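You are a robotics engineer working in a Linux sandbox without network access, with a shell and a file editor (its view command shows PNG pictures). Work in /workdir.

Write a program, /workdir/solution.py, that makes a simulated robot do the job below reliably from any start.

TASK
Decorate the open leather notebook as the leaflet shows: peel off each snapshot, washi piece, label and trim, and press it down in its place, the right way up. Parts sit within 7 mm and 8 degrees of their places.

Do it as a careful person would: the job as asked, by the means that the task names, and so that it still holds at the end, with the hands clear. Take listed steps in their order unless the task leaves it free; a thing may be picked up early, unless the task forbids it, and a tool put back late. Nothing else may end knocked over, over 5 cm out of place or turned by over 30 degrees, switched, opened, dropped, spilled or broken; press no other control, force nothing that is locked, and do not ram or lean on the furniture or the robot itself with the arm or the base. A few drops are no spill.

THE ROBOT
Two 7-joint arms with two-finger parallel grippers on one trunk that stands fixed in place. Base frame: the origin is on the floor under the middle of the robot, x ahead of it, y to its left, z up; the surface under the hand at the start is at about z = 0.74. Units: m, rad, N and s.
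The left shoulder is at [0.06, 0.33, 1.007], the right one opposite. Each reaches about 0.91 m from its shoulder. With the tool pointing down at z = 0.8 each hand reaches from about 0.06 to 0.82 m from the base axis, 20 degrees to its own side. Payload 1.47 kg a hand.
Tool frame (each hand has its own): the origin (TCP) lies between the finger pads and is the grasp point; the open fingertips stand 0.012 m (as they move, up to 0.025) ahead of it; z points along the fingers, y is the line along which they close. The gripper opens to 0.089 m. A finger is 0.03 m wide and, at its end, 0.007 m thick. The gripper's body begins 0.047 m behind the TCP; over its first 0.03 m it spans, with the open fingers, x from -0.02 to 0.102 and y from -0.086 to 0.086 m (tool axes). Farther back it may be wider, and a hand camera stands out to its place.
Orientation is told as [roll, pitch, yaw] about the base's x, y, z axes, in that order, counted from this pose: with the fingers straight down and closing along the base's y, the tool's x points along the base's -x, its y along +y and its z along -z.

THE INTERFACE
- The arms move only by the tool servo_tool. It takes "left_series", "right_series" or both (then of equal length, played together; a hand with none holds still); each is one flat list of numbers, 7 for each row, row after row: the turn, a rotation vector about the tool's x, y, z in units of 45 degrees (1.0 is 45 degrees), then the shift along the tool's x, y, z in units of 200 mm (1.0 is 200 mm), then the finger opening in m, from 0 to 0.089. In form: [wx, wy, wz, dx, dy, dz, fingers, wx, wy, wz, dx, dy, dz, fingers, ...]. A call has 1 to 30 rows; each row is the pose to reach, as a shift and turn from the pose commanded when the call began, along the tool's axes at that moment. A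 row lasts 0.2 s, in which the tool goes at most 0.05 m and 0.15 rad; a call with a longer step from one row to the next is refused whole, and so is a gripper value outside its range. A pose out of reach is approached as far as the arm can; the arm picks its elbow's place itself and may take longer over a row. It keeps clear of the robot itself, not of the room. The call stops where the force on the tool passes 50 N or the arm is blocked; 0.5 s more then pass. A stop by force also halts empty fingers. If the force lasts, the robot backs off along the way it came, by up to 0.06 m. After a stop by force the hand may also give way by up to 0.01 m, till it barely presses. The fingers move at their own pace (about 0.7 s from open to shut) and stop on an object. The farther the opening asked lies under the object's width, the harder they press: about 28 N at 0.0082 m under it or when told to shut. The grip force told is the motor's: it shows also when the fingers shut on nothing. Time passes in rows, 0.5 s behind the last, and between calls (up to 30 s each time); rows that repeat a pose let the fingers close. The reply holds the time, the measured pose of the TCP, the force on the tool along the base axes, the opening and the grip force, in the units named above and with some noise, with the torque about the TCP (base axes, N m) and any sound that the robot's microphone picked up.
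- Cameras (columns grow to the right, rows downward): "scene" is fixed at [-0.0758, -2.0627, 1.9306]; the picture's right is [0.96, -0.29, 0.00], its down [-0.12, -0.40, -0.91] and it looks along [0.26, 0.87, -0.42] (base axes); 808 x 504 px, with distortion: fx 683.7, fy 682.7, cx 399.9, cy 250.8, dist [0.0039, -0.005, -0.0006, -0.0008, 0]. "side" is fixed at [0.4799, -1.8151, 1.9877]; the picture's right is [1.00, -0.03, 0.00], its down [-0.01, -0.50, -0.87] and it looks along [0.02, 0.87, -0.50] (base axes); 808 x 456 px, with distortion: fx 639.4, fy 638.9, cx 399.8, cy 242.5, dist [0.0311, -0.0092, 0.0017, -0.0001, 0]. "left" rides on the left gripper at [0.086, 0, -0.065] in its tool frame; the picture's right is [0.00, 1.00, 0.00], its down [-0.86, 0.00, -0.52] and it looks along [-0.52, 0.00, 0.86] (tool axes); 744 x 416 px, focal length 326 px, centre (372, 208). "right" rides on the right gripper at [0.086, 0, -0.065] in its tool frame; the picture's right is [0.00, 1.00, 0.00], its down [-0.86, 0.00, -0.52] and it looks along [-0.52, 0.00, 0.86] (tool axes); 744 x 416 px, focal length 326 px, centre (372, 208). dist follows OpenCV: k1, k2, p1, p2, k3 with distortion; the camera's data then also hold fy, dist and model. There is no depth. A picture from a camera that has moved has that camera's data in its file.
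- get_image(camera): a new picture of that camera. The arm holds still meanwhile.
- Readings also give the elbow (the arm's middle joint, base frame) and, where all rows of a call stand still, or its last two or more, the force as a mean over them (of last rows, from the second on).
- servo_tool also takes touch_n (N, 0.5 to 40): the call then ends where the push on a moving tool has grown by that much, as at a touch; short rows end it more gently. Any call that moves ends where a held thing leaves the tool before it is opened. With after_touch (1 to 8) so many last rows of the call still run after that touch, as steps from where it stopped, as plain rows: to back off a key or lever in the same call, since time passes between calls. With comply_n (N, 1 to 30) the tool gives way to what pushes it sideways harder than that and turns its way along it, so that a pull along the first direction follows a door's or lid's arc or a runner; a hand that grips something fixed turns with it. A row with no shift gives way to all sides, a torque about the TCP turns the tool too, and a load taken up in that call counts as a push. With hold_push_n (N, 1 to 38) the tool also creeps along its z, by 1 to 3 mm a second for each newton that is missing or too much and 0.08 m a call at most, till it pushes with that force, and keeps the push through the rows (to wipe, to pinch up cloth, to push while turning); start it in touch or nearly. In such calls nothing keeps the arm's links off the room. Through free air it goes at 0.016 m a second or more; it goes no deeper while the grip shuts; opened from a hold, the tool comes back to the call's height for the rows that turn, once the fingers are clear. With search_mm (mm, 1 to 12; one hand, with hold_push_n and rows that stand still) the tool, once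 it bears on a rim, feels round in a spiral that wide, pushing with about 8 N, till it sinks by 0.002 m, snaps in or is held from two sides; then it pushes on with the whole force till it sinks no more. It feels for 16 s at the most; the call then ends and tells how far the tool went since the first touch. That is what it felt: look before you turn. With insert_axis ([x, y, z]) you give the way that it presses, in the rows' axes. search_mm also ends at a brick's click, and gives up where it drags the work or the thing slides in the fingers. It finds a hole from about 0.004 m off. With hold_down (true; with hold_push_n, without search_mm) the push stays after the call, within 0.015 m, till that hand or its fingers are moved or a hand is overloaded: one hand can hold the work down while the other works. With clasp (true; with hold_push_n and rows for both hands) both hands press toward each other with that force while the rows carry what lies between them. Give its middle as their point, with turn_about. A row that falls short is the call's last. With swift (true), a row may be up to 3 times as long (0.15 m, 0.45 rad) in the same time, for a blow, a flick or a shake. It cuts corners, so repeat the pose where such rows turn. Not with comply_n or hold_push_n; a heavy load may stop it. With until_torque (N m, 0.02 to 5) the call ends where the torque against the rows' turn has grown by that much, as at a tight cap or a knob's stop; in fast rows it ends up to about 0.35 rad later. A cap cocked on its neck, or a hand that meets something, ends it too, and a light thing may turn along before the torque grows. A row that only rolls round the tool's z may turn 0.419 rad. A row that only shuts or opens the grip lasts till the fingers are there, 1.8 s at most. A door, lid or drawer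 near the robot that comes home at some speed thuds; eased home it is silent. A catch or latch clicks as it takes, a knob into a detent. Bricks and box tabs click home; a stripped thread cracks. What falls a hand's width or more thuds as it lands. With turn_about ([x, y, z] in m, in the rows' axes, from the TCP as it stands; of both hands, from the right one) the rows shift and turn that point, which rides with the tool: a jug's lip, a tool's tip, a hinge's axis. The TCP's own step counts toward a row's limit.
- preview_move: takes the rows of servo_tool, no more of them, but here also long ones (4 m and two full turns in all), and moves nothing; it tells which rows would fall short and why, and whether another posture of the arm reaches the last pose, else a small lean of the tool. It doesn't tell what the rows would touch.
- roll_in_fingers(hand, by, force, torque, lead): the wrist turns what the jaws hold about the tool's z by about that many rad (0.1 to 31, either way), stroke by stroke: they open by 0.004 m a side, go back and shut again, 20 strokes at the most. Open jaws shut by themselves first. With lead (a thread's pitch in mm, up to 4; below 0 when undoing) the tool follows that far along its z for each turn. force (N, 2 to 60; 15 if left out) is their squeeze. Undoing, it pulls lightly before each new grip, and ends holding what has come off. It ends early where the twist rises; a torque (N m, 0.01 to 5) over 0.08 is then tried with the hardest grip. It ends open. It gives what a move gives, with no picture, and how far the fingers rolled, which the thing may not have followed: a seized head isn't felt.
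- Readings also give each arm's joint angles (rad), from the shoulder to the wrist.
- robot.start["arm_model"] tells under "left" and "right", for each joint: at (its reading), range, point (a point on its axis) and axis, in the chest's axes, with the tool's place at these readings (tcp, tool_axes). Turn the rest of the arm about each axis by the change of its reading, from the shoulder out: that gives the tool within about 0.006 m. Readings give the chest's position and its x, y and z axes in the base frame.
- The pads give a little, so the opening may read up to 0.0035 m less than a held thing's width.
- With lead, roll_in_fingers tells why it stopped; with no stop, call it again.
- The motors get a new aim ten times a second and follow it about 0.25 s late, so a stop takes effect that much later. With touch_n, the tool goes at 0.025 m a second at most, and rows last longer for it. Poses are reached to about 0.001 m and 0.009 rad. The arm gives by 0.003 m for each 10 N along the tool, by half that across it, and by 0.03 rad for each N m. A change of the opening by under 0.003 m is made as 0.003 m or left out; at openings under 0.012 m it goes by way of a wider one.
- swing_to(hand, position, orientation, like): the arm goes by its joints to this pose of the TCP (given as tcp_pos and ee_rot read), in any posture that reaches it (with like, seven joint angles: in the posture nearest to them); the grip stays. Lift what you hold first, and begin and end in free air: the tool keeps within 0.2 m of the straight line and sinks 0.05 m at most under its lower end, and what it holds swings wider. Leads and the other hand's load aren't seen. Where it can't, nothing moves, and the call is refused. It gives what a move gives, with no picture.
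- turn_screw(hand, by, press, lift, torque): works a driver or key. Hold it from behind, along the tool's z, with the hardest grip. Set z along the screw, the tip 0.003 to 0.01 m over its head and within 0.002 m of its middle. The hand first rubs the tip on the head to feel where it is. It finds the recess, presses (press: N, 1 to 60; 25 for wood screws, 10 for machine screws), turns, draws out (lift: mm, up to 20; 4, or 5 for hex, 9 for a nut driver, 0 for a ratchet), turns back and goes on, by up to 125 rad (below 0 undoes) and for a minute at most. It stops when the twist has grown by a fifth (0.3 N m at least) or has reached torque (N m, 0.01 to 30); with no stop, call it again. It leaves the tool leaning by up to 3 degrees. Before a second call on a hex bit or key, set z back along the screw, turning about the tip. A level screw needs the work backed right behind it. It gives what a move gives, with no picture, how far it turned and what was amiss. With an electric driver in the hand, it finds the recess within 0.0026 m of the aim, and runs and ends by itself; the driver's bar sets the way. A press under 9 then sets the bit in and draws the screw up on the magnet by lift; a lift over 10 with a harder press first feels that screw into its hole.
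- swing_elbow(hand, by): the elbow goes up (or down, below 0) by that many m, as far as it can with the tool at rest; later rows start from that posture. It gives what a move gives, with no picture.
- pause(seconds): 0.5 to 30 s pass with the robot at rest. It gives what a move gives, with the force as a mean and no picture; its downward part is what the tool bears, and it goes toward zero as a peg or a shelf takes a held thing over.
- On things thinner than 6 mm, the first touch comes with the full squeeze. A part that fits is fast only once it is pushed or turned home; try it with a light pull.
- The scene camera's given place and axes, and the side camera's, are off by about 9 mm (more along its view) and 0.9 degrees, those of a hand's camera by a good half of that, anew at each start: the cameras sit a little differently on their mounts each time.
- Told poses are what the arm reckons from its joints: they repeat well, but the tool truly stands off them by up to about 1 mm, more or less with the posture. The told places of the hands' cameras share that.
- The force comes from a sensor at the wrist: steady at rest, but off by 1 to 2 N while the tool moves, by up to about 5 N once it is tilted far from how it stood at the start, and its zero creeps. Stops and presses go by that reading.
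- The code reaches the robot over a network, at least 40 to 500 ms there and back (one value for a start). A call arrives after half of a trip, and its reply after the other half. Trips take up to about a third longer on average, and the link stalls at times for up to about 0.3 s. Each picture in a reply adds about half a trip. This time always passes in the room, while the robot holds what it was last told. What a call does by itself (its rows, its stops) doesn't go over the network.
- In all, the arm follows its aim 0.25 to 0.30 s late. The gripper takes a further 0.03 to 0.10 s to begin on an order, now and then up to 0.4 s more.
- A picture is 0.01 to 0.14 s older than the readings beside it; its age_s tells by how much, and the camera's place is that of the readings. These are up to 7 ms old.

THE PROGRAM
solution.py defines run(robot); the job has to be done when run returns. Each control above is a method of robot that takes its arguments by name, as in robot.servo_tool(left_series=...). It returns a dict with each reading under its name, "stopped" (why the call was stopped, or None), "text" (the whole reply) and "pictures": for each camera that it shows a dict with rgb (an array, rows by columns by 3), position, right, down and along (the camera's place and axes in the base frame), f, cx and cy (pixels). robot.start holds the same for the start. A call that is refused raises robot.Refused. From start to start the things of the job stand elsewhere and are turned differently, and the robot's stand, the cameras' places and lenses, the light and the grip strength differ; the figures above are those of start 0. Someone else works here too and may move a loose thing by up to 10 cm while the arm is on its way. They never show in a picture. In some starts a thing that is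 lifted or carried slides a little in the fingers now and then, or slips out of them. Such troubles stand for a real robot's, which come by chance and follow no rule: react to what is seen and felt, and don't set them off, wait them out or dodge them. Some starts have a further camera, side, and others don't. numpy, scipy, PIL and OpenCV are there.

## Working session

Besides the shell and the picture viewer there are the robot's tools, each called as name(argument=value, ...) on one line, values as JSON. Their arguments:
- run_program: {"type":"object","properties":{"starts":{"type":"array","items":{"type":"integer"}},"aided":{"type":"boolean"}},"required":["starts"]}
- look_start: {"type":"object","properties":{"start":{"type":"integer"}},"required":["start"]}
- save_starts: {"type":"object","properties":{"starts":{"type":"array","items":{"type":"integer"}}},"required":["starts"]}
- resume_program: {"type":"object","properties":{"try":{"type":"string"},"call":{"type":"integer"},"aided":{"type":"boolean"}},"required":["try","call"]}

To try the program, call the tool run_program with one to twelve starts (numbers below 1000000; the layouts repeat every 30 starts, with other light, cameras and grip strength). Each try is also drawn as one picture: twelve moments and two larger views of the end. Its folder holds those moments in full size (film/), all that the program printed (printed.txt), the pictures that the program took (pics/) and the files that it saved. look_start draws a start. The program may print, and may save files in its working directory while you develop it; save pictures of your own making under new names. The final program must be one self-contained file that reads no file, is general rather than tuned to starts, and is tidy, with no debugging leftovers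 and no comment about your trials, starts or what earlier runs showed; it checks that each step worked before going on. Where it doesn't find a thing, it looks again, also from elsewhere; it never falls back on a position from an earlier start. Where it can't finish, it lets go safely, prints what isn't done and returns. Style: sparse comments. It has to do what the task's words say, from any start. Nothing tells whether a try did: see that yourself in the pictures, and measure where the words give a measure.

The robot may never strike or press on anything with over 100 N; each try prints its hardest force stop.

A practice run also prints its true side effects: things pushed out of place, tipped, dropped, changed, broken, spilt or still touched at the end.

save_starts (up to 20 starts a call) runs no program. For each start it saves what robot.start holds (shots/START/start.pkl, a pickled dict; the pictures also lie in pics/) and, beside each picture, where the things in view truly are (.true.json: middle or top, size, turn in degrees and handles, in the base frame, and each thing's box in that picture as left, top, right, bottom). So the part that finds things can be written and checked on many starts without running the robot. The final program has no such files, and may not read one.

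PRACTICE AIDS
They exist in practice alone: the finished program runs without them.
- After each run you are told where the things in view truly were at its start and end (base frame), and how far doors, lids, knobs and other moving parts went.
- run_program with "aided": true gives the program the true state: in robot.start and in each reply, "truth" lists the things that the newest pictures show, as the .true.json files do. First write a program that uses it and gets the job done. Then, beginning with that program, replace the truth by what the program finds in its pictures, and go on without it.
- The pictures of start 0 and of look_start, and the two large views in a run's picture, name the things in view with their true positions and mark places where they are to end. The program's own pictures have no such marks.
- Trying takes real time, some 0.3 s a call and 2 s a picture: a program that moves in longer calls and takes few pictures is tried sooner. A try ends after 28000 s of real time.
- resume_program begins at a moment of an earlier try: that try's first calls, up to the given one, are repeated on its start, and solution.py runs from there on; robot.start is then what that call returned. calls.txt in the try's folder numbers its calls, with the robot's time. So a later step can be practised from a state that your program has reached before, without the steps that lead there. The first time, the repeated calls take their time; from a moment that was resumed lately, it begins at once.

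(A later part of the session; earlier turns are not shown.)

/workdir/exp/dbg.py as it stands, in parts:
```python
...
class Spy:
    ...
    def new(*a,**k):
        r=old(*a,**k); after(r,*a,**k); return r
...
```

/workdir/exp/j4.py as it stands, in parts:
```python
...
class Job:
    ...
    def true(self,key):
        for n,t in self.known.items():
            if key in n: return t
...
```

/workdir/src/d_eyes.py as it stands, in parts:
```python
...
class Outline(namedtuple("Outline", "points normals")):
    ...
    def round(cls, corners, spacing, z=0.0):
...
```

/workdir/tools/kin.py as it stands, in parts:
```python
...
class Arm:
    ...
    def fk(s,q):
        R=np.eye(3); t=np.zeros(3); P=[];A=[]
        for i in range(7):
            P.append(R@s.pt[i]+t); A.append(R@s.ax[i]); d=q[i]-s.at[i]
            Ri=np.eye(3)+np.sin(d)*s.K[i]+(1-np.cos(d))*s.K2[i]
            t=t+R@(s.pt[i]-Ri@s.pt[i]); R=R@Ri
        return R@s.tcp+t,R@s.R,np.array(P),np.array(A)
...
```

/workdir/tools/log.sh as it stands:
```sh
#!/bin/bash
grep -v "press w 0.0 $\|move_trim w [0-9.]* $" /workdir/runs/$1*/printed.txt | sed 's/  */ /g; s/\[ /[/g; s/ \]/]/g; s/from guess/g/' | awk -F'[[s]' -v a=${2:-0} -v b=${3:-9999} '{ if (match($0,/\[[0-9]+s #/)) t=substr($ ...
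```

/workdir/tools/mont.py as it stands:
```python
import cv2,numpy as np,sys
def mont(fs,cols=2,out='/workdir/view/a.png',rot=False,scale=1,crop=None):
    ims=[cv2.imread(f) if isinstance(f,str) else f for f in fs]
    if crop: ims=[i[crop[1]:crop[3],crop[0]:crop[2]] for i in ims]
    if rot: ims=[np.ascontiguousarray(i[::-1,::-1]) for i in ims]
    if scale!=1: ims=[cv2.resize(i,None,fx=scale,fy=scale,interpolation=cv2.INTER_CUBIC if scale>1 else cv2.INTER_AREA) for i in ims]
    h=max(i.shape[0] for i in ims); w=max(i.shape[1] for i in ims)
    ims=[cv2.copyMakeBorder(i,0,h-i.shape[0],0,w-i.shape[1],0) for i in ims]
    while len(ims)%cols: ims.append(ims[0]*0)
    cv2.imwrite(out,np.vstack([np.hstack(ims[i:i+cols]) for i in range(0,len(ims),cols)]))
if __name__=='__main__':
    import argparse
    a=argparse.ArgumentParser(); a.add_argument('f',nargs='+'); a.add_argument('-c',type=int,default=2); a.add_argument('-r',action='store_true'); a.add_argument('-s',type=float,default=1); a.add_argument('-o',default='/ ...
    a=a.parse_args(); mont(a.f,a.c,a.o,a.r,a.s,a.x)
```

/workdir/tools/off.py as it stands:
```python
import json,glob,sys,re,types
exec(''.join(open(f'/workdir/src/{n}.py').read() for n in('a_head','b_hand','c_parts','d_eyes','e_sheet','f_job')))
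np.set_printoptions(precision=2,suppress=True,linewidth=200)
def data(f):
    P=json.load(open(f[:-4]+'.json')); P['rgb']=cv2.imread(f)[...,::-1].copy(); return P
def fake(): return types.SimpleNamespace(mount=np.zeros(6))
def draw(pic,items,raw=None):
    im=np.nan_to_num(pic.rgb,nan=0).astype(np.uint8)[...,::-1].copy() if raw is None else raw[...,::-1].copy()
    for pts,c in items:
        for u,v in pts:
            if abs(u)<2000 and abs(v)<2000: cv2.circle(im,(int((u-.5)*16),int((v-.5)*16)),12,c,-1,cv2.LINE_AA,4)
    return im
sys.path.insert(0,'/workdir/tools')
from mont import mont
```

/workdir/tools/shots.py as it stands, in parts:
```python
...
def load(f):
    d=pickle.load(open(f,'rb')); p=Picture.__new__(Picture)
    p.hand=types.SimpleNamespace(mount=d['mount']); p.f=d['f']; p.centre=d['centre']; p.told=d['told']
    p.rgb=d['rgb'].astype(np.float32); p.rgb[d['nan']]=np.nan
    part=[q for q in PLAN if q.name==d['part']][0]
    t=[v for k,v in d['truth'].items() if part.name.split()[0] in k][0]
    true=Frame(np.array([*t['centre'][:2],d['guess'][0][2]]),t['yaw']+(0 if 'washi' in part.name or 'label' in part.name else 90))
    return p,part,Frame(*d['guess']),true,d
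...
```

View /workdir/runs/062_start34/film.png

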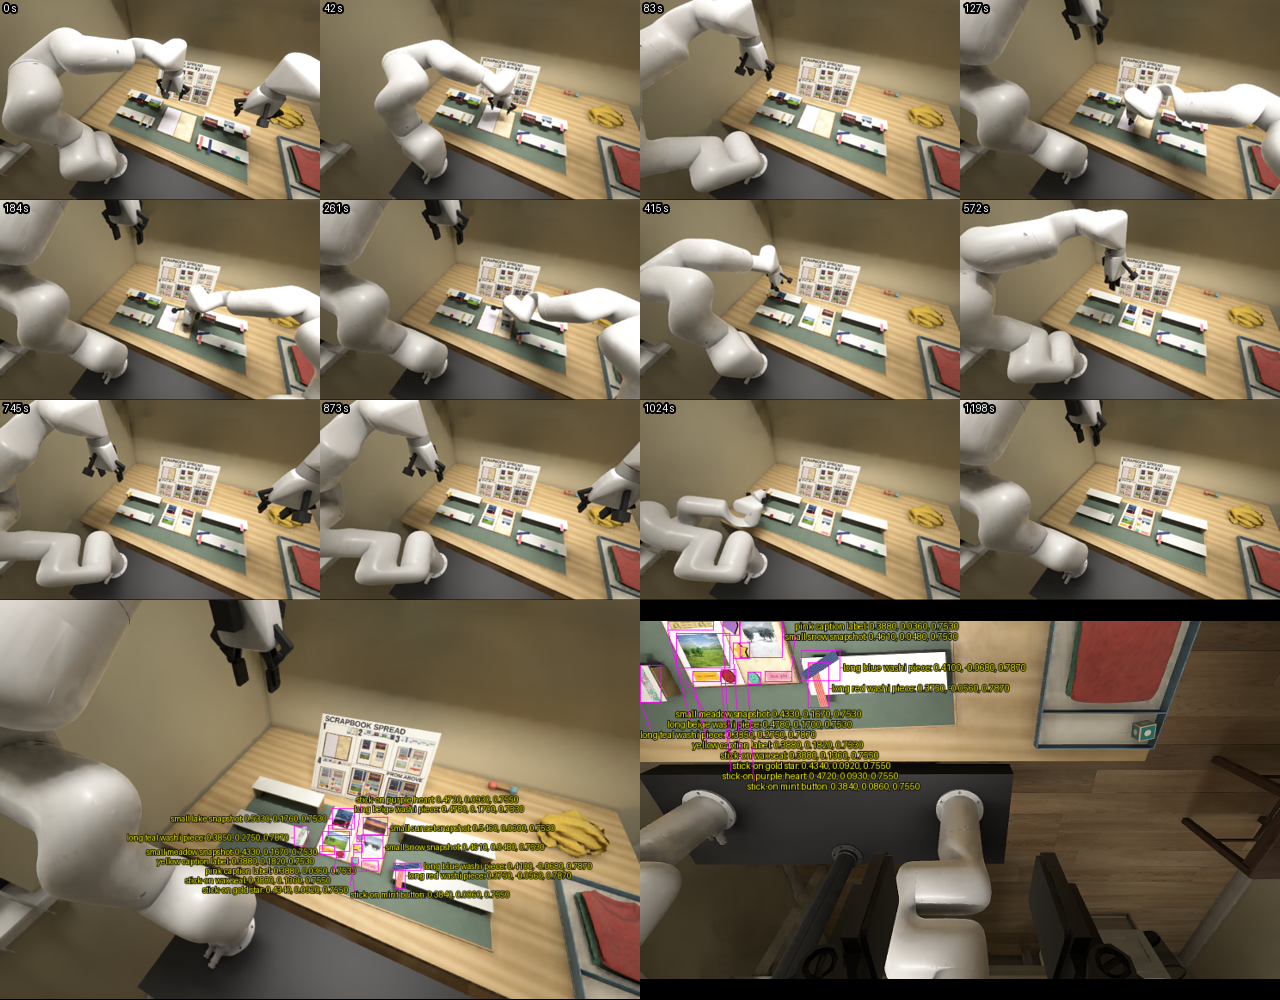

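```bash
cd /workdir && tools/log.sh 062_start46 | cut -c1-200 | grep -v "pinpoint\|flat\|lay w" | head -90; grep -rl vane shots/*/pics/*.true.json | head; grep -rh vane runs/062_start33/* 2>/dev/null | head -3 | cut -c1-400; ls runs/062_start33 | head -20
```

```text
[3s #4] spot_book True 0.46 [-9. 5. 2.] 0.0
[28s #14] spot_book True 0.44 [-3. 5. -0.9] 0.0
[46s #29] calibrated left [-0.1 3. -4.9 -0.8 -3.5 -1.7] 510 [589.6 99.8 752.1] [-0.4 -0.2 -0.9] 0.1
[72s #50] calibrated right [5.1 3.3 -15.7 6.7 -5.6 1.8] 602 [590.7 101. 752.1] [0.7 1. -0.9] 0.0
 shelved 14 of 14 missing [] max err 2.4060849615770685
[77s #54] snow snapshot right (-90, 1, 50, 68)
 wiggle 3 [0.6 0. 0.5]
 [96s #63] peel w 0.4 q [0.5 0.1 -0.2 2.2 -0.6 0.2 -0.8] -1,-1,3 3,1,-3
 [129s #81] onpage [-1.5 0.1 0.] -3.0 TRUE OFF [-1.3 -0.2 0.] -4.0
 [150s #91] onpage [-1.5 0.1 0.] -3.0 TRUE OFF [-1.3 0.8 0.] -4.0
[162s #113] sunset snapshot left (90, -1, 32, 68)
 wiggle 3 [-0.6 0.8 -0.1]
 [181s #122] peel w 0.4 q [1.1 0.5 -0.4 1.8 -1.3 0.5 0.3] 1,-1,-6
 [192s #128] book False 0 [586.3 99.4] -0.3 err [0.3 -1.6 -0.9] -0.3
 [204s #135] onpage [1.5 -1. 0.] 0.0 TRUE OFF [0.9 -2. 0.] 0.0
 [225s #145] onpage [2. -1. 0.] 1.0 TRUE OFF [1.9 -1. 0.] 0.0
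[229s #149] meadow snapshot left (90, -1, 32, 68)
 wiggle 3 [-0.4 0.3 -0.2]
 [247s #158] peel w 0.4 q [1. 0.2 -1. 2.6 -0.1 -0.6 -1.4] -1,0,-8
meadow snapshot: it found no way there; nothing moved
[268s #168] spot_book True 0.68 [0. 2. -0.9] 0.0
 shelved 10 of 12 missing ['meadow snapshot', 'yellow label'] max err 1.883992883456273
[284s #176] meadow snapshot left (90, -1, 32, 68)
 [288s #178] onpage NONE TRUE OFF [97.3 137.6 66.] 1.0
meadow snapshot: it does not show at its place
[303s #186] spot_book True 0.68 [0. 2. -0.9] 0.0
 shelved 12 of 12 missing [] max err 6.066253307018586
[319s #194] meadow snapshot left (90, -1, 32, 68)
 wiggle 3 [-1. 0.4 -0.1]
 [337s #203] peel w 0.4 q [1.1 0.2 -1. 2.6 -0.1 -0.5 -1.3] -1,0,-8
meadow snapshot: it found no way there; nothing moved
[350s #211] lake snapshot left (90, -1, 50, 68)
 [369s #220] peel w 0.4 q [-0.7 0. 0.6 2.3 0.4 0.1 -2.] -4,0,3
 [400s #236] onpage [-1. -1.5 0.] 0.0 TRUE OFF [-0.4 -2.4 0.] 0.0
 [422s #246] onpage [-1. -1.5 0.] 0.0 TRUE OFF [-0.4 -2.4 0.] 0.0
[427s #250] teal washi left (270, 1, 50, 68)
 [445s #258] peel w 0.4 q [-0.5 -0.6 0.8 2.8 0.8 0.3 1.2] 
 [456s #264] book False 0 [586.1 98.2] -0.2 err [-0.9 -1.8 -0.9] -0.2
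 [466s #270] onpage [-1. 0.5 0.] 1.0 TRUE OFF [-3.2 1.1 0.] 1.0
 [479s #277] onpage [-1. 0.5 0.] 1.0 TRUE OFF [-2.2 1.1 0.] 1.0
[483s #281] beige washi left (270, 1, 50, 68)
 [499s #289] peel w 0.4 q [0.1 -0.5 -0.1 2.8 -0.3 0.1 1.9] 0,0,3
 [529s #305] onpage [-0.5 1. 0.] 2.0 TRUE OFF [0.3 1.6 0.] 2.0
 [543s #313] onpage [-0.5 1. 0.] 2.0 TRUE OFF [0.3 1.6 0.] 2.0
[556s #336] blue washi left (90, -1, 50, 68)
 [573s #344] peel w 0.4 q [0.9 0.2 0.1 1.9 -0.9 0.8 -0.] 
 [594s #356] onpage [0.5 -1. 0.] 0.0 TRUE OFF [0.9 -0.9 0.] 1.0
 [606s #363] onpage [0.5 -1. 0.] 0.0 TRUE OFF [-0.1 -0.9 0.] 1.0
[613s #368] red washi right (-90, 1, 50, 68)
 [629s #376] peel w 0.4 q [0.6 -0.2 0. 2.4 -0.9 0.5 -0.2] 
 [652s #390] onpage [-3.5 -1. 0.] 0.0 TRUE OFF [-4. -0.5 0.] -1.0
 [665s #397] onpage [-3.5 -1.4 0.] -1.0 TRUE OFF [-4. -0.5 0.] -1.0
[670s #401] pink label right (-90, 1, 32, 68)
 [687s #409] peel w 0.4 q [1.2 0.3 -1.2 2.6 -0.2 -0.6 -1.1] 
pink label: it found no way there; nothing moved
[709s #419] spot_book True 0.65 [-2. 2. -0.9] -1.0
 shelved 5 of 6 missing ['pink label'] max err 2.132939095453451
[726s #433] pink label right (-90, 1, 56, 68)
 [730s #435] onpage NONE TRUE OFF [-30.6 -12.6 42.] -66.0
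pink label: it does not show at its place
[749s #443] spot_book True 0.67 [1. 2. -0.9] -1.0
 shelved 5 of 6 missing ['pink label'] max err 2.3020489101915387
[766s #457] pink label right (-90, 1, 56, 68)
 [771s #459] onpage NONE TRUE OFF [-29.6 -8.6 44.] -63.0
pink label: it does not show at its place
 SOUND 779.8 ['heard: thud, thud']
[780s #466] yellow label left (270, 1, 32, 68)
 [795s #474] peel w 0.4 q [-0.3 0.1 0. 2.2 2.2 0.3 -0.8] 
 [814s #486] onpage [1.5 -2. 0.] 1.0 TRUE OFF [2.2 -1.9 0.] 1.0
 [826s #493] onpage [1.5 -2. 0.] 0.0 TRUE OFF [2.2 -1.9 0.] 1.0
[829s #496] wax seal left (180, 0, 90, 90)
[857s #519] gold star left (180, 0, 90, 90)
 [878s #534] move_trim w 59.6 -2,-1,3
[890s #543] purple heart right (-180, 0, 90, 90)
 [909s #558] move_trim w 60.4 0,-2,3
[919s #566] mint button right (-180, 0, 90, 90)
Not done: meadow snapshot, pink label
END 947.8 588 39.5811864 book (array([588.7, 105.1, 752.1]), np.float64(0.5))
calls.txt
film
film.png
pics
printed.txt
shot001.pkl
shot002.pkl
shot003.pkl
shot004.pkl
shot005.pkl
shot006.pkl
shot007.pkl
shot008.pkl
shot009.pkl
shot010.pkl
shot011.pkl
shot012.pkl
shot013.pkl
shot014.pkl
shot015.pkl
```

View /workdir/runs/062_start81/film.png

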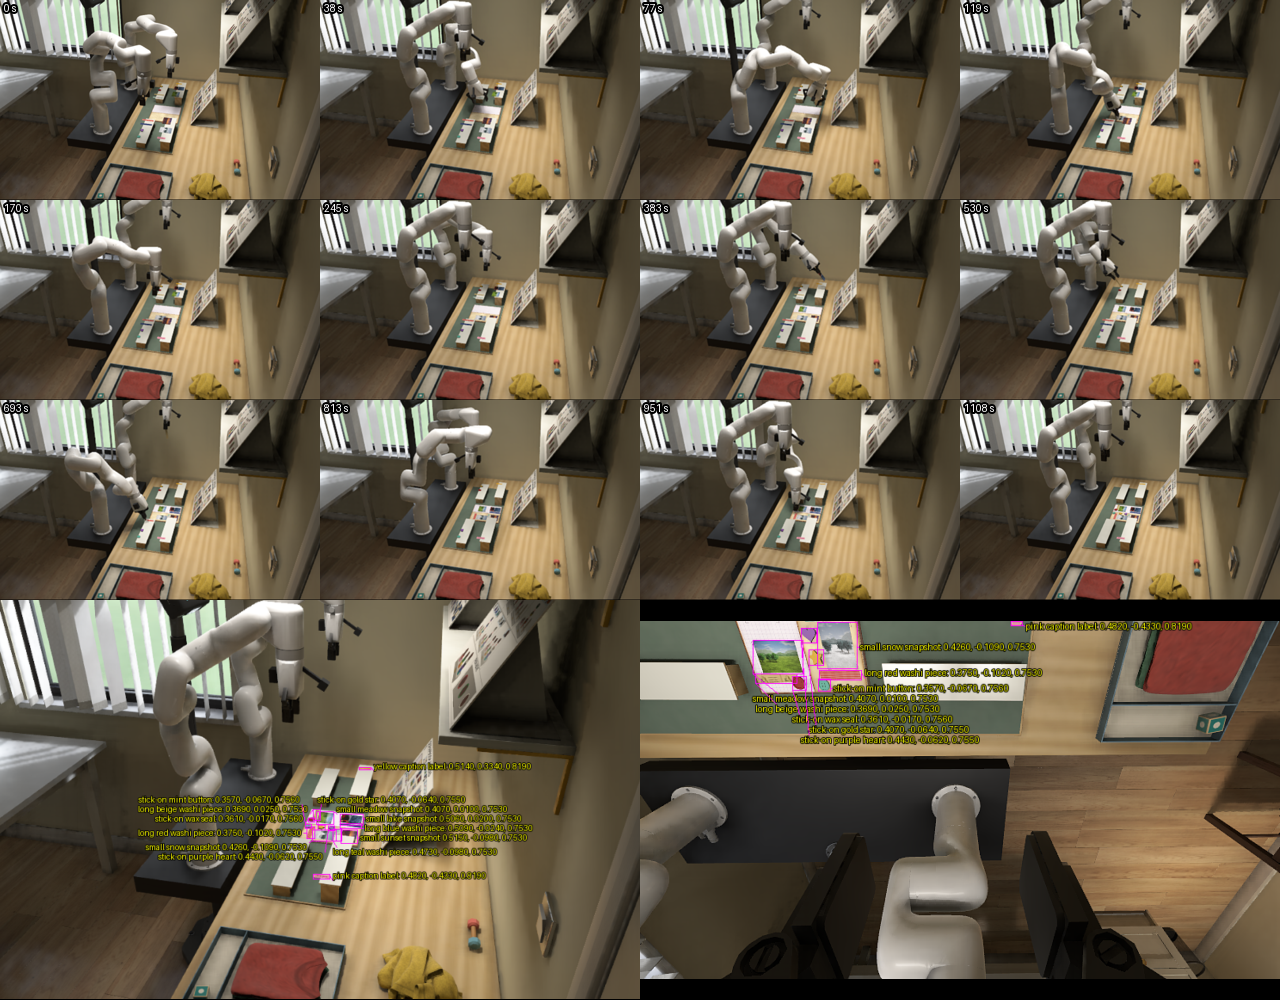

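```bash
cd /workdir && head -c 600 runs/062_start81/calls.txt; echo; ls shots | tr '\n' ' '; ls shots/21/pics; python3 - <<'E'
import json,glob
for s in (21,3,4,0):
    t=json.load(open(glob.glob(f'shots/{s}/pics/*scene.true.json')[0]))
    print(s,[ (x['name']) for x in (t if isinstance(t,list) else t.get('things',t))][:40])
E
cat tools/sim.py tools/kin.py
```

```text
1 2.8 s servo_tool
2 5.7 s servo_tool
3 6.0 s get_image
4 6.6 s get_image
5 10.6 s servo_tool
6 12.7 s servo_tool
7 13.1 s get_image
8 13.7 s get_image
9 18.0 s swing_to
10 22.5 s servo_tool
11 25.9 s servo_tool
12 27.0 s servo_tool
13 29.0 s servo_tool
14 30.3 s servo_tool
15 33.2 s preview_move
16 34.9 s servo_tool
17 35.3 s get_image
18 35.9 s preview_move
19 38.3 s servo_tool
20 38.7 s get_image
21 39.2 s preview_move
22 43.2 s servo_tool
23 43.5 s get_image
24 44.1 s preview_move
25 48.2 s servo_tool
26 48.6 s get_image
27 49.1 s preview_move
28 51.5 s servo_tool
29 51.8 s get_image
30 54
0 1 10 11 12 13 14 15 16 17 18 19 2 20 21 22 23 24 25 26 27 28 29 3 4 5 6 7 8 9 000_left.json
000_left.png
000_left.true.json
000_right.json
000_right.png
000_right.true.json
000_scene.json
000_scene.png
000_scene.true.json
000_side.json
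000_side.png
000_side.true.json
21 ['small lake snapshot', 'small meadow snapshot', 'small sunset snapshot', 'small snow snapshot', 'long beige washi piece', 'long teal washi piece', 'long red washi piece', 'long blue washi piece', 'yellow caption label', 'pink caption label', 'stick-on wax seal', 'stick-on gold star', 'stick-on purple heart', 'stick-on mint button', 'sticker project board', 'open leather notebook']
3 ['small lake snapshot', 'small meadow snapshot', 'small sunset snapshot', 'small snow snapshot', 'long beige washi piece', 'long teal washi piece', 'long red washi piece', 'long blue washi piece', 'yellow caption label', 'pink caption label', 'stick-on wax seal', 'stick-on gold star', 'stick-on purple heart', 'stick-on mint button', 'sticker project board', 'open leather notebook']
4 ['small lake snapshot', 'small meadow snapshot', 'small sunset snapshot', 'small snow snapshot', 'long beige washi piece', 'long teal washi piece', 'long red washi piece', 'long blue washi piece', 'yellow caption label', 'pink caption label', 'stick-on wax seal', 'stick-on gold star', 'stick-on purple heart', 'stick-on mint button', 'sticker project board', 'open leather notebook']
0 ['small lake snapshot', 'small meadow snapshot', 'small sunset snapshot', 'small snow snapshot', 'long beige washi piece', 'long teal washi piece', 'long red washi piece', 'long blue washi piece', 'yellow caption label', 'pink caption label', 'stick-on wax seal', 'stick-on gold star', 'stick-on purple heart', 'stick-on mint button', 'sticker project board', 'open leather notebook']
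exec(open('/workdir/tools/off.py').read())
import pickle
from kin import Arm
START=pickle.load(open('/workdir/shots/0/start.pkl','rb'))
ARMS={h:Arm(START,h) for h in('left','right')}
def pose_of(arm,q,yaw):
    p,R,_,_=arm.fk(q); y=np.degrees(np.arctan2(-R[1,0],-R[0,0])); y+=360*round((yaw-y)/360)
    return Pose(p,y,np.degrees(np.arcsin(R[2,1])),0.)
def follow(arm,q,last,poses,step=.02,ts=4):
    h=Hand.__new__(Hand); h.pose=last; Q=[];worst=0
    for r in h.rows(poses,step,ts):
        q,e=arm.ik(r.tcp,r.axes,q,margin=.03,it=8); Q.append(q); worst=max(worst,e)
    return np.array(Q),worst
import numpy as np,pickle
def skew(a): return np.array([[0,-a[2],a[1]],[a[2],0,-a[0]],[-a[1],a[0],0]])
from scipy.spatial.transform import Rotation as Rot
class Arm:
    def __init__(s,start,h):
        m=start['arm_model'][h]; s.at=np.array(m['at']); s.lo,s.hi=np.array(m['range']).T
        s.pt=np.array(m['point'])+start['chest position']; s.ax=np.array(m['axis']); s.ax/=np.linalg.norm(s.ax,axis=1)[:,None]
        s.tcp=np.array(m['tcp'])+start['chest position']; s.R=np.array(m['tool_axes']).T
        s.K=[skew(a) for a in s.ax]; s.K2=[k@k for k in s.K]
    def fk(s,q):
        R=np.eye(3); t=np.zeros(3); P=[];A=[]
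        for i in range(7):
            P.append(R@s.pt[i]+t); A.append(R@s.ax[i]); d=q[i]-s.at[i]
            Ri=np.eye(3)+np.sin(d)*s.K[i]+(1-np.cos(d))*s.K2[i]
            t=t+R@(s.pt[i]-Ri@s.pt[i]); R=R@Ri
        return R@s.tcp+t,R@s.R,np.array(P),np.array(A)
    def ik(s,p,R,q,margin=0.05,it=60):
        q=np.array(q,float)
        for k in range(it):
            pc,Rc,P,A=s.fk(q)
            e=np.r_[p-pc,0.3*Rot.from_matrix(R@Rc.T).as_rotvec()]
            if np.linalg.norm(e)<2e-4: return q,0.
            J=np.vstack([np.cross(A,pc-P).T,0.3*A.T])
            free=np.ones(7,bool)
            for _ in range(3):
                Jf=J*free
                dq=Jf.T@np.linalg.solve(Jf@Jf.T+1e-4*np.eye(6),e)
                bad=((q<=s.lo+margin+1e-6)&(dq<0))|((q>=s.hi-margin-1e-6)&(dq>0))
                if not bad.any(): break
                free&=~bad
            dq*=min(1,0.4/np.abs(dq).max())
            q=np.clip(q+dq,s.lo+margin,s.hi-margin)
        return q,np.linalg.norm(e)
```

```bash
cd /workdir && python3 - <<'E'
from PIL import Image
import json,glob
ims=[]
for s in (21,3,4,0,9,11):
    im=Image.open(f'shots/{s}/pics/000_scene.png').convert('RGB').resize((640,400)); ims.append(im)
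    t=json.load(open(f'shots/{s}/pics/000_scene.true.json')); j=json.load(open(f'shots/{s}/pics/000_scene.json'))
    print(s,[x['centre'] for x in t if 'notebook' in x['name']] if isinstance(t,list) else t.keys(), j.get('position'))
M=Image.new('RGB',(1280,1200))
for k,im in enumerate(ims): M.paste(im,(k%2*640,k//2*400))
M.save('/tmp/m.png')
E
```

```text
21 dict_keys(['time_s', 'things']) [0.7104, -0.1664, 2.2121]
3 dict_keys(['time_s', 'things']) [0.8742, 0.0456, 2.099]
4 dict_keys(['time_s', 'things']) [-0.0255, 0.0144, 1.4834]
0 dict_keys(['time_s', 'things']) [-0.0758, -2.0627, 1.9306]
9 dict_keys(['time_s', 'things']) [-0.0192, 0.0217, 1.4928]
11 dict_keys(['time_s', 'things']) [0.7229, -0.1663, 2.1844]
```

View /tmp/m.png

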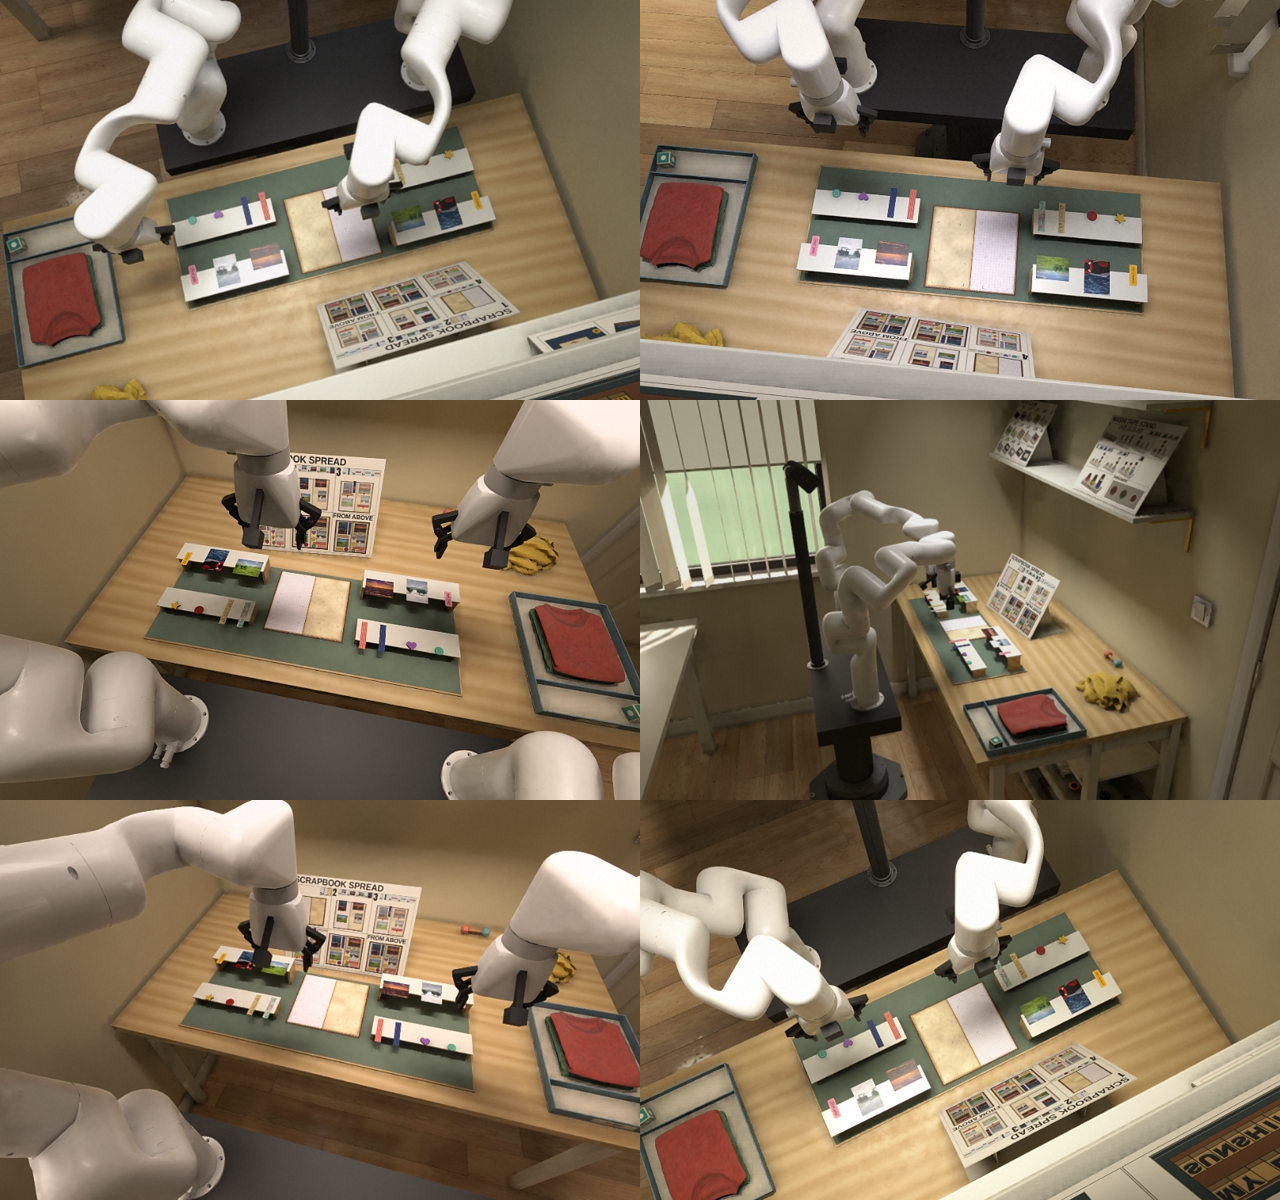

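```bash
cd /workdir && python3 - <<'E'
from PIL import Image
import json,glob,os
for s in range(30):
    j=json.load(open(f'shots/{s}/pics/000_scene.json'))
    sd=f'shots/{s}/pics/000_side.json'
    t=json.load(open(f'shots/{s}/pics/000_scene.true.json'))['things']
    N=[x['centre'] for x in t if 'notebook' in x['name']]
    print(s,N and N[0][:2],[round(v,2) for v in j['position']],os.path.exists(sd) and [round(v,2) for v in json.load(open(sd))['position']])
print(j)
E
```

```text
0 [0.59, 0.1] [-0.08, -2.06, 1.93] [0.48, -1.82, 1.99]
1 [0.54, 0.1] [-0.02, 0.01, 1.49] [0.63, -1.88, 1.74]
2 [0.59, 0.05] [0.67, -1.87, 1.78] [-1.55, -2.01, 1.08]
3 [0.54, 0.05] [0.87, 0.05, 2.1] [-1.57, -2.01, 1.15]
4 [0.44, 0.1] [-0.03, 0.01, 1.48] [0.69, 0.3, 2.12]
5 [0.54, -0.05] [-0.51, -2.05, 2.1] [0.63, -2.18, 1.38]
6 [0.54, 0.1] [-0.02, 0.02, 1.49] [0.92, 0.07, 2.13]
7 [0.44, 0.1] [-0.03, 0.01, 1.48] [0.54, -2.05, 1.35]
8 [0.49, 0.0] [-0.02, -0.01, 1.49] [0.9, -0.22, 2.13]
9 [0.59, 0.15] [-0.02, 0.02, 1.49] [0.76, -0.11, 2.3]
10 [0.49, 0.1] [-0.02, 0.02, 1.49] [0.75, 0.13, 2.19]
11 [0.44, 0.0] [0.72, -0.17, 2.18] [-1.28, 0.27, 2.29]
12 [0.54, 0.1] [-0.02, 0.01, 1.49] [0.81, 0.32, 2.06]
13 [0.44, 0.1] [-0.02, 0.01, 1.48] [0.2, -2.06, 1.71]
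14 [0.44, 0.0] [-0.03, -0.0, 1.48] [0.7, 0.1, 2.17]
15 [0.49, 0.05] [-0.02, 0.01, 1.49] [0.75, 0.05, 2.23]
16 [0.59, 0.1] [-0.02, 0.01, 1.49] [0.81, -1.94, 1.34]
17 [0.44, 0.05] [-0.03, 0.0, 1.48] [0.62, -2.07, 1.19]
18 [0.59, 0.0] [0.08, 0.45, 2.33] [0.98, -1.92, 1.28]
19 [0.44, 0.1] [-0.03, 0.01, 1.48] [0.79, 0.02, 2.14]
20 [0.49, 0.1] [-0.02, 0.01, 1.49] [0.89, -0.1, 2.14]
21 [0.44, -0.05] [0.71, -0.17, 2.21] [-1.75, -1.92, 2.18]
22 [0.44, 0.1] [-0.03, 0.02, 1.48] [0.51, -1.96, 1.56]
23 [0.44, 0.1] [-0.03, 0.01, 1.48] [0.8, 0.21, 2.07]
24 [0.49, -0.05] [0.73, 0.11, 2.09] [-0.71, -2.02, 2.1]
25 [0.49, 0.15] [-0.02, 0.02, 1.49] [0.49, -1.98, 1.53]
26 [0.59, 0.05] [-0.02, 0.0, 1.49] [0.78, 0.36, 2.06]
27 [0.49, 0.15] [0.69, 0.28, 2.17] [-0.75, -2.01, 1.88]
28 [0.44, 0.1] [-0.03, 0.02, 1.48] [0.76, 0.39, 1.97]
29 [0.44, 0.1] [-0.03, 0.01, 1.48] [0.68, -2.06, 2.02]
{'position': [-0.0266, 0.0142, 1.4821], 'right': [0.186, -0.9826, 0.0], 'down': [-0.8262, -0.1564, -0.5412], 'along': [0.5318, 0.1007, -0.8409], 'f': 344.4, 'cx': 399.9, 'cy': 250.8, 'fy': 344.0, 'dist': [0.0039, -0.005, -0.0006, -0.0008, 0], 'model': 'radial', 'age_s': 0.115}
```

View /workdir/shots/0/pics/000_side.png

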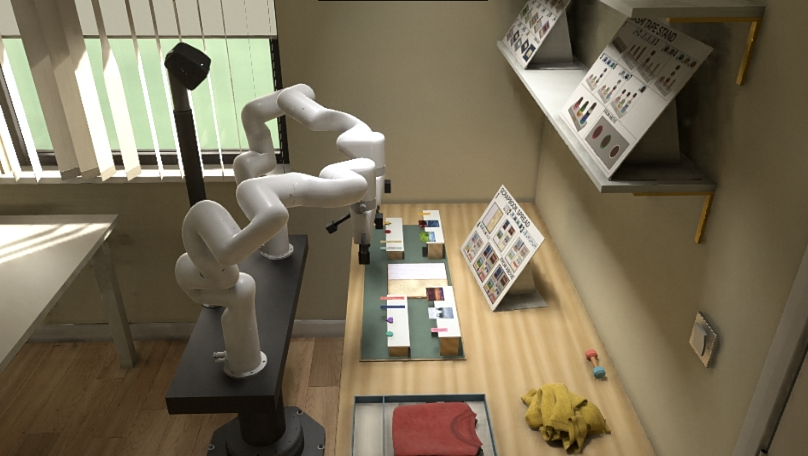

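```bash
cd /workdir && python3 - <<'E'
from PIL import Image
a=Image.open('shots/0/pics/000_scene.png').convert('RGB'); b=Image.open('shots/0/pics/000_side.png').convert('RGB')
M=Image.new('RGB',(1616,1008))
M.paste(a.crop((0,0,404,300)).resize((808,600),Image.BICUBIC),(0,0)); M.paste(b.crop((0,0,404,300)).resize((808,600),Image.BICUBIC),(808,0))
M.paste(a.crop((404,0,808,204)).resize((808,408),Image.BICUBIC),(0,600)); M.paste(b.crop((404,0,808,204)).resize((808,408),Image.BICUBIC),(808,600))
M.save('/tmp/m.png')
E
```

```text
(no output)
```

View /tmp/m.png

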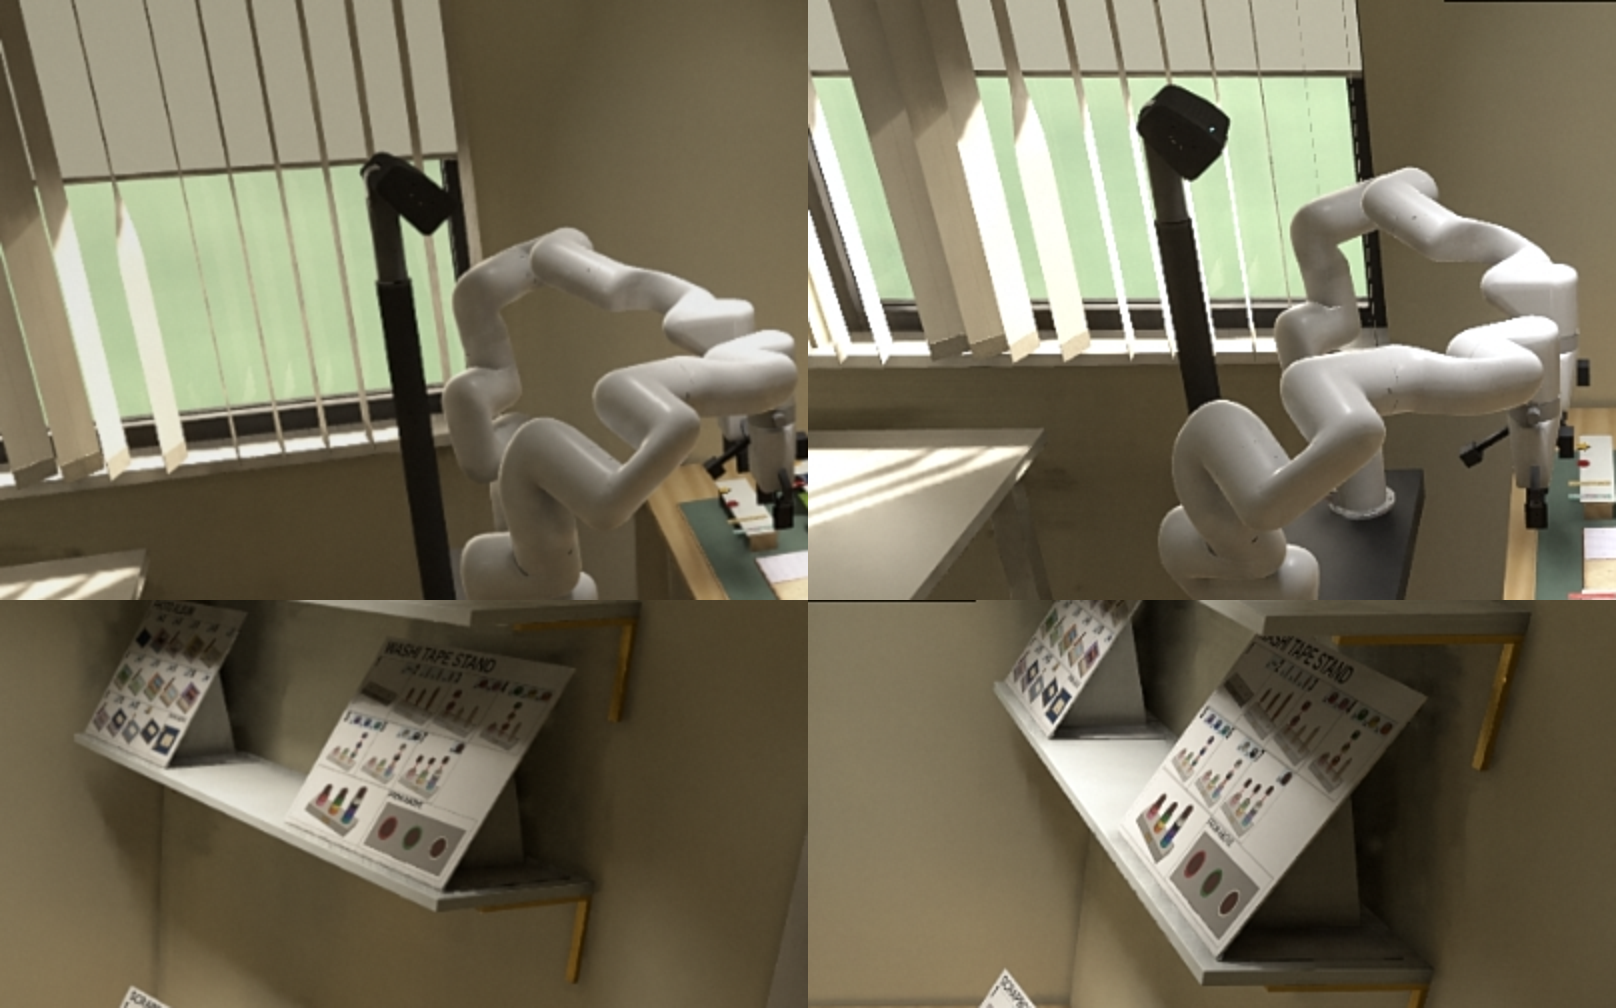

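```bash
cd /workdir && python3 - <<'E'
import json,numpy as np
def ray(cam,u,v,s=0):
    j=json.load(open(f'shots/{s}/pics/000_{cam}.json')); 
    d=np.array(j['right'])*(u-j['cx'])/j['f']+np.array(j['down'])*(v-j['cy'])/j['f']+np.array(j['along'])
    return np.array(j['position']),d/np.linalg.norm(d)
def tri(a,b):
    (p,d),(q,e)=ray('scene',*a),ray('side',*b)
    t=np.linalg.lstsq(np.c_[d,-e],q-p,rcond=None)[0]
    return ((p+t[0]*d+q+t[1]*e)/2).round(3),np.linalg.norm(p+t[0]*d-q-t[1]*e).round(3)
print('vane',tri((168/2,473/2),(258/2,361/2)),tri((110/2,479/2),(207/2,361/2)))
print('shelf corner',tri((404+437/2,300/2),(404+397/2,370/2)),tri((404+76/2,136/2),(404+186/2,84/2)))
print('blind top right',tri((457/2,155/2),(552/2,73/2)))
p,d=ray('side',353,203); print('table corner',p+d*(0.74-p[2])/d[2])
p,d=ray('side',534,202); print('table corner',p+d*(0.74-p[2])/d[2])
E
```

```text
vane (array([-0.549,  0.575,  0.91 ]), np.float64(0.027)) (array([-0.65 ,  0.574,  0.911]), np.float64(0.028))
shelf corner (array([ 0.916, -0.656,  1.454]), np.float64(0.006)) (array([0.913, 0.649, 1.444]), np.float64(0.003))
blind top right (array([0.059, 0.804, 1.429]), np.float64(0.016))
table corner [0.34061667 0.71984301 0.74      ]
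table corner [1.13958773 0.70871738 0.74      ]
```

```bash
cd /workdir && cat tools/off.py; cat exp/tab.py; python3 - <<'E'
import pickle,numpy as np
np.set_printoptions(precision=3,suppress=True,linewidth=200)
S=pickle.load(open('shots/0/start.pkl','rb'))
for h in('left','right'):
    m=S['arm_model'][h]
    for k,v in m.items(): print(h,k,np.array(v).tolist() if not isinstance(v,str) else v)
print([k for k in S])
import sys; sys.path.insert(0,'tools')
from kin import Arm
for h in('left','right'):
    a=Arm(S,h); p,R,P,A=a.fk(np.zeros(7)); print(p,R,P,A,sep='\n')
E
```

```text
import json,glob,sys,re,types
exec(''.join(open(f'/workdir/src/{n}.py').read() for n in('a_head','b_hand','c_parts','d_eyes','e_sheet','f_job')))
np.set_printoptions(precision=2,suppress=True,linewidth=200)
def data(f):
    P=json.load(open(f[:-4]+'.json')); P['rgb']=cv2.imread(f)[...,::-1].copy(); return P
def fake(): return types.SimpleNamespace(mount=np.zeros(6))
def draw(pic,items,raw=None):
    im=np.nan_to_num(pic.rgb,nan=0).astype(np.uint8)[...,::-1].copy() if raw is None else raw[...,::-1].copy()
    for pts,c in items:
        for u,v in pts:
            if abs(u)<2000 and abs(v)<2000: cv2.circle(im,(int((u-.5)*16),int((v-.5)*16)),12,c,-1,cv2.LINE_AA,4)
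    return im
sys.path.insert(0,'/workdir/tools')
from mont import mont
def run(robot):
    job=Job(robot)
    xy=dict(lake=(58,297),meadow=(46,192),sunset=(46,-192),snow=(56,-297),yellow=(45,382),pink=(45,-382),beige=(-92,215),teal=(-92,165),red=(-92,-165),blue=(-92,-215),wax=(-103,290),gold=(-102,360),purple=(-103,-290),mint=(-103,-360))
    NS=[(.44,-.05),(.44,0),(.44,.05),(.44,.1),(.49,-.05),(.49,0),(.49,.05),(.49,.1),(.49,.15),(.54,-.05),(.54,.05),(.54,.1),(.59,0),(.59,.05),(.59,.1),(.59,.15)]
    res={}
    L,R=job.hands
    for hand,own in [(L,1),(R,1),(R,0),(L,0)]:
        job.make_room(hand); t=hand.reply['time_s']; hand.get_ready(); print(hand.name,hand.reply['time_s'],hand.read('joint angles'))
        for N in NS:
            job.book=Frame(np.array([*N,.753]),0.)
            for p in PLAN:
                k=p.name.split()[0]; v=xy[k]
                if (v[1]*hand.sign>0)!=bool(own) or (N,k) in res: continue
                src=job.book.moved(v[0]*MM,v[1]*MM,.066 if v[0]>0 else .034)
                for g in job.grasps(p,hand):
                    if all(hand.reaches(r) for r in job.routes(p,src,g)):
                        res[N,k]=('' if own else '!')+f'{g.yaw*hand.sign}/{g.pick}'.replace('180/90','.'); break
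    for N in NS: print(N,' '.join(p.name[:2]+':'+res.get((N,p.name.split()[0]),'NONE') for p in PLAN))
left at [0.7011, -0.15813, -0.21607, 2.11185, -0.03648, 1.18438, -2.64016]
left range [[-3.05433, 3.05433], [-2.02458, 2.05949], [-3.05433, 3.05433], [-0.05236, 3.15905], [-3.05433, 3.05433], [-1.65806, 3.10669], [-3.05433, 3.05433]]
left point [[0.06, 0.33, 0.0], [0.06, 0.33, 0.0], [0.0248, 0.3597, 0.2893], [0.0707, 0.3357, 0.2974], [0.3759, 0.1717, 0.2401], [0.3759, 0.1717, 0.2401], [0.4425, 0.1351, 0.1431]]
left axis [[0.0, 0.0, -1.0], [0.645, 0.7642, 0.0], [0.1203, -0.1015, -0.9875], [0.4682, 0.883, -0.0337], [-0.8123, 0.4452, 0.3768], [0.4806, 0.8769, 0.0001], [-0.0002, 0.0, 1.0]]
left slides [False, False, False, False, False, False, False]
left tcp [0.4426, 0.1351, -0.0067]
left tool_axes [[-1.0, 0.0, -0.0002], [0.0, 1.0, 0.0], [0.0002, 0.0, -1.0]]
right at [1.40586, -0.56496, -0.82868, 2.13698, -0.4112, 1.4214, -2.41536]
right range [[-3.05433, 3.05433], [-2.02458, 2.05949], [-3.05433, 3.05433], [-0.05236, 3.15905], [-3.05433, 3.05433], [-1.65806, 3.10669], [-3.05433, 3.05433]]
right point [[0.06, -0.33, 0.0], [0.06, -0.33, 0.0], [0.0342, -0.4847, 0.2475], [0.0773, -0.4615, 0.2665], [0.3591, -0.2529, 0.2862], [0.3591, -0.2529, 0.2862], [0.4161, -0.2024, 0.1893]]
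right axis [[0.0, 0.0, 1.0], [-0.9864, 0.1642, 0.0], [-0.0879, -0.5281, 0.8446], [-0.5645, 0.725, 0.3946], [0.7399, 0.6564, -0.1476], [-0.6637, 0.748, -0.0008], [0.0014, 0.0002, -1.0]]
right slides [False, False, False, False, False, False, False]
right tcp [0.4163, -0.2024, 0.0395]
right tool_axes [[-1.0, 0.0005, -0.0014], [0.0005, 1.0, 0.0002], [0.0014, 0.0002, -1.0]]
['stopped', 'text', 'time_s', 'left_tcp_pos', 'left_ee_rot', 'left_force', 'left_ft_torque', 'left_grip_width', 'left_gripper_force', 'left_joint angles', 'left_elbow', 'right_tcp_pos', 'right_ee_rot', 'right_force', 'right_ft_torque', 'right_grip_width', 'right_gripper_force', 'right_joint angles', 'right_elbow', 'chest position', 'chest axes', 'pictures', 'arm_model']
[-0.041  0.33   1.889]
[[-1.  0. -0.]
 [-0. -1. -0.]
 [-0. -0.  1.]]
[[ 0.06   0.33   1.007]
 [ 0.06   0.33   1.007]
 [ 0.06   0.33   1.3  ]
 [ 0.113  0.33   1.3  ]
 [ 0.035  0.33   1.643]
 [ 0.035  0.33   1.643]
 [-0.041  0.33   1.74 ]]
[[ 0.  0. -1.]
 [-0.  1.  0.]
 [-0.  0. -1.]
 [-0.  1.  0.]
 [-0.  0. -1.]
 [-0.  1.  0.]
 [ 0.  0. -1.]]
[-0.041 -0.33   1.889]
[[-1.  0. -0.]
 [-0. -1. -0.]
 [-0. -0.  1.]]
[[ 0.06  -0.33   1.007]
 [ 0.06  -0.33   1.007]
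 [ 0.06  -0.33   1.3  ]
 [ 0.113 -0.33   1.3  ]
 [ 0.035 -0.33   1.643]
 [ 0.035 -0.33   1.643]
 [-0.041 -0.33   1.74 ]]
[[ 0.  0.  1.]
 [ 0.  1.  0.]
 [ 0. -0.  1.]
 [-0.  1.  0.]
 [-0. -0.  1.]
 [-0.  1.  0.]
 [-0. -0.  1.]]
```

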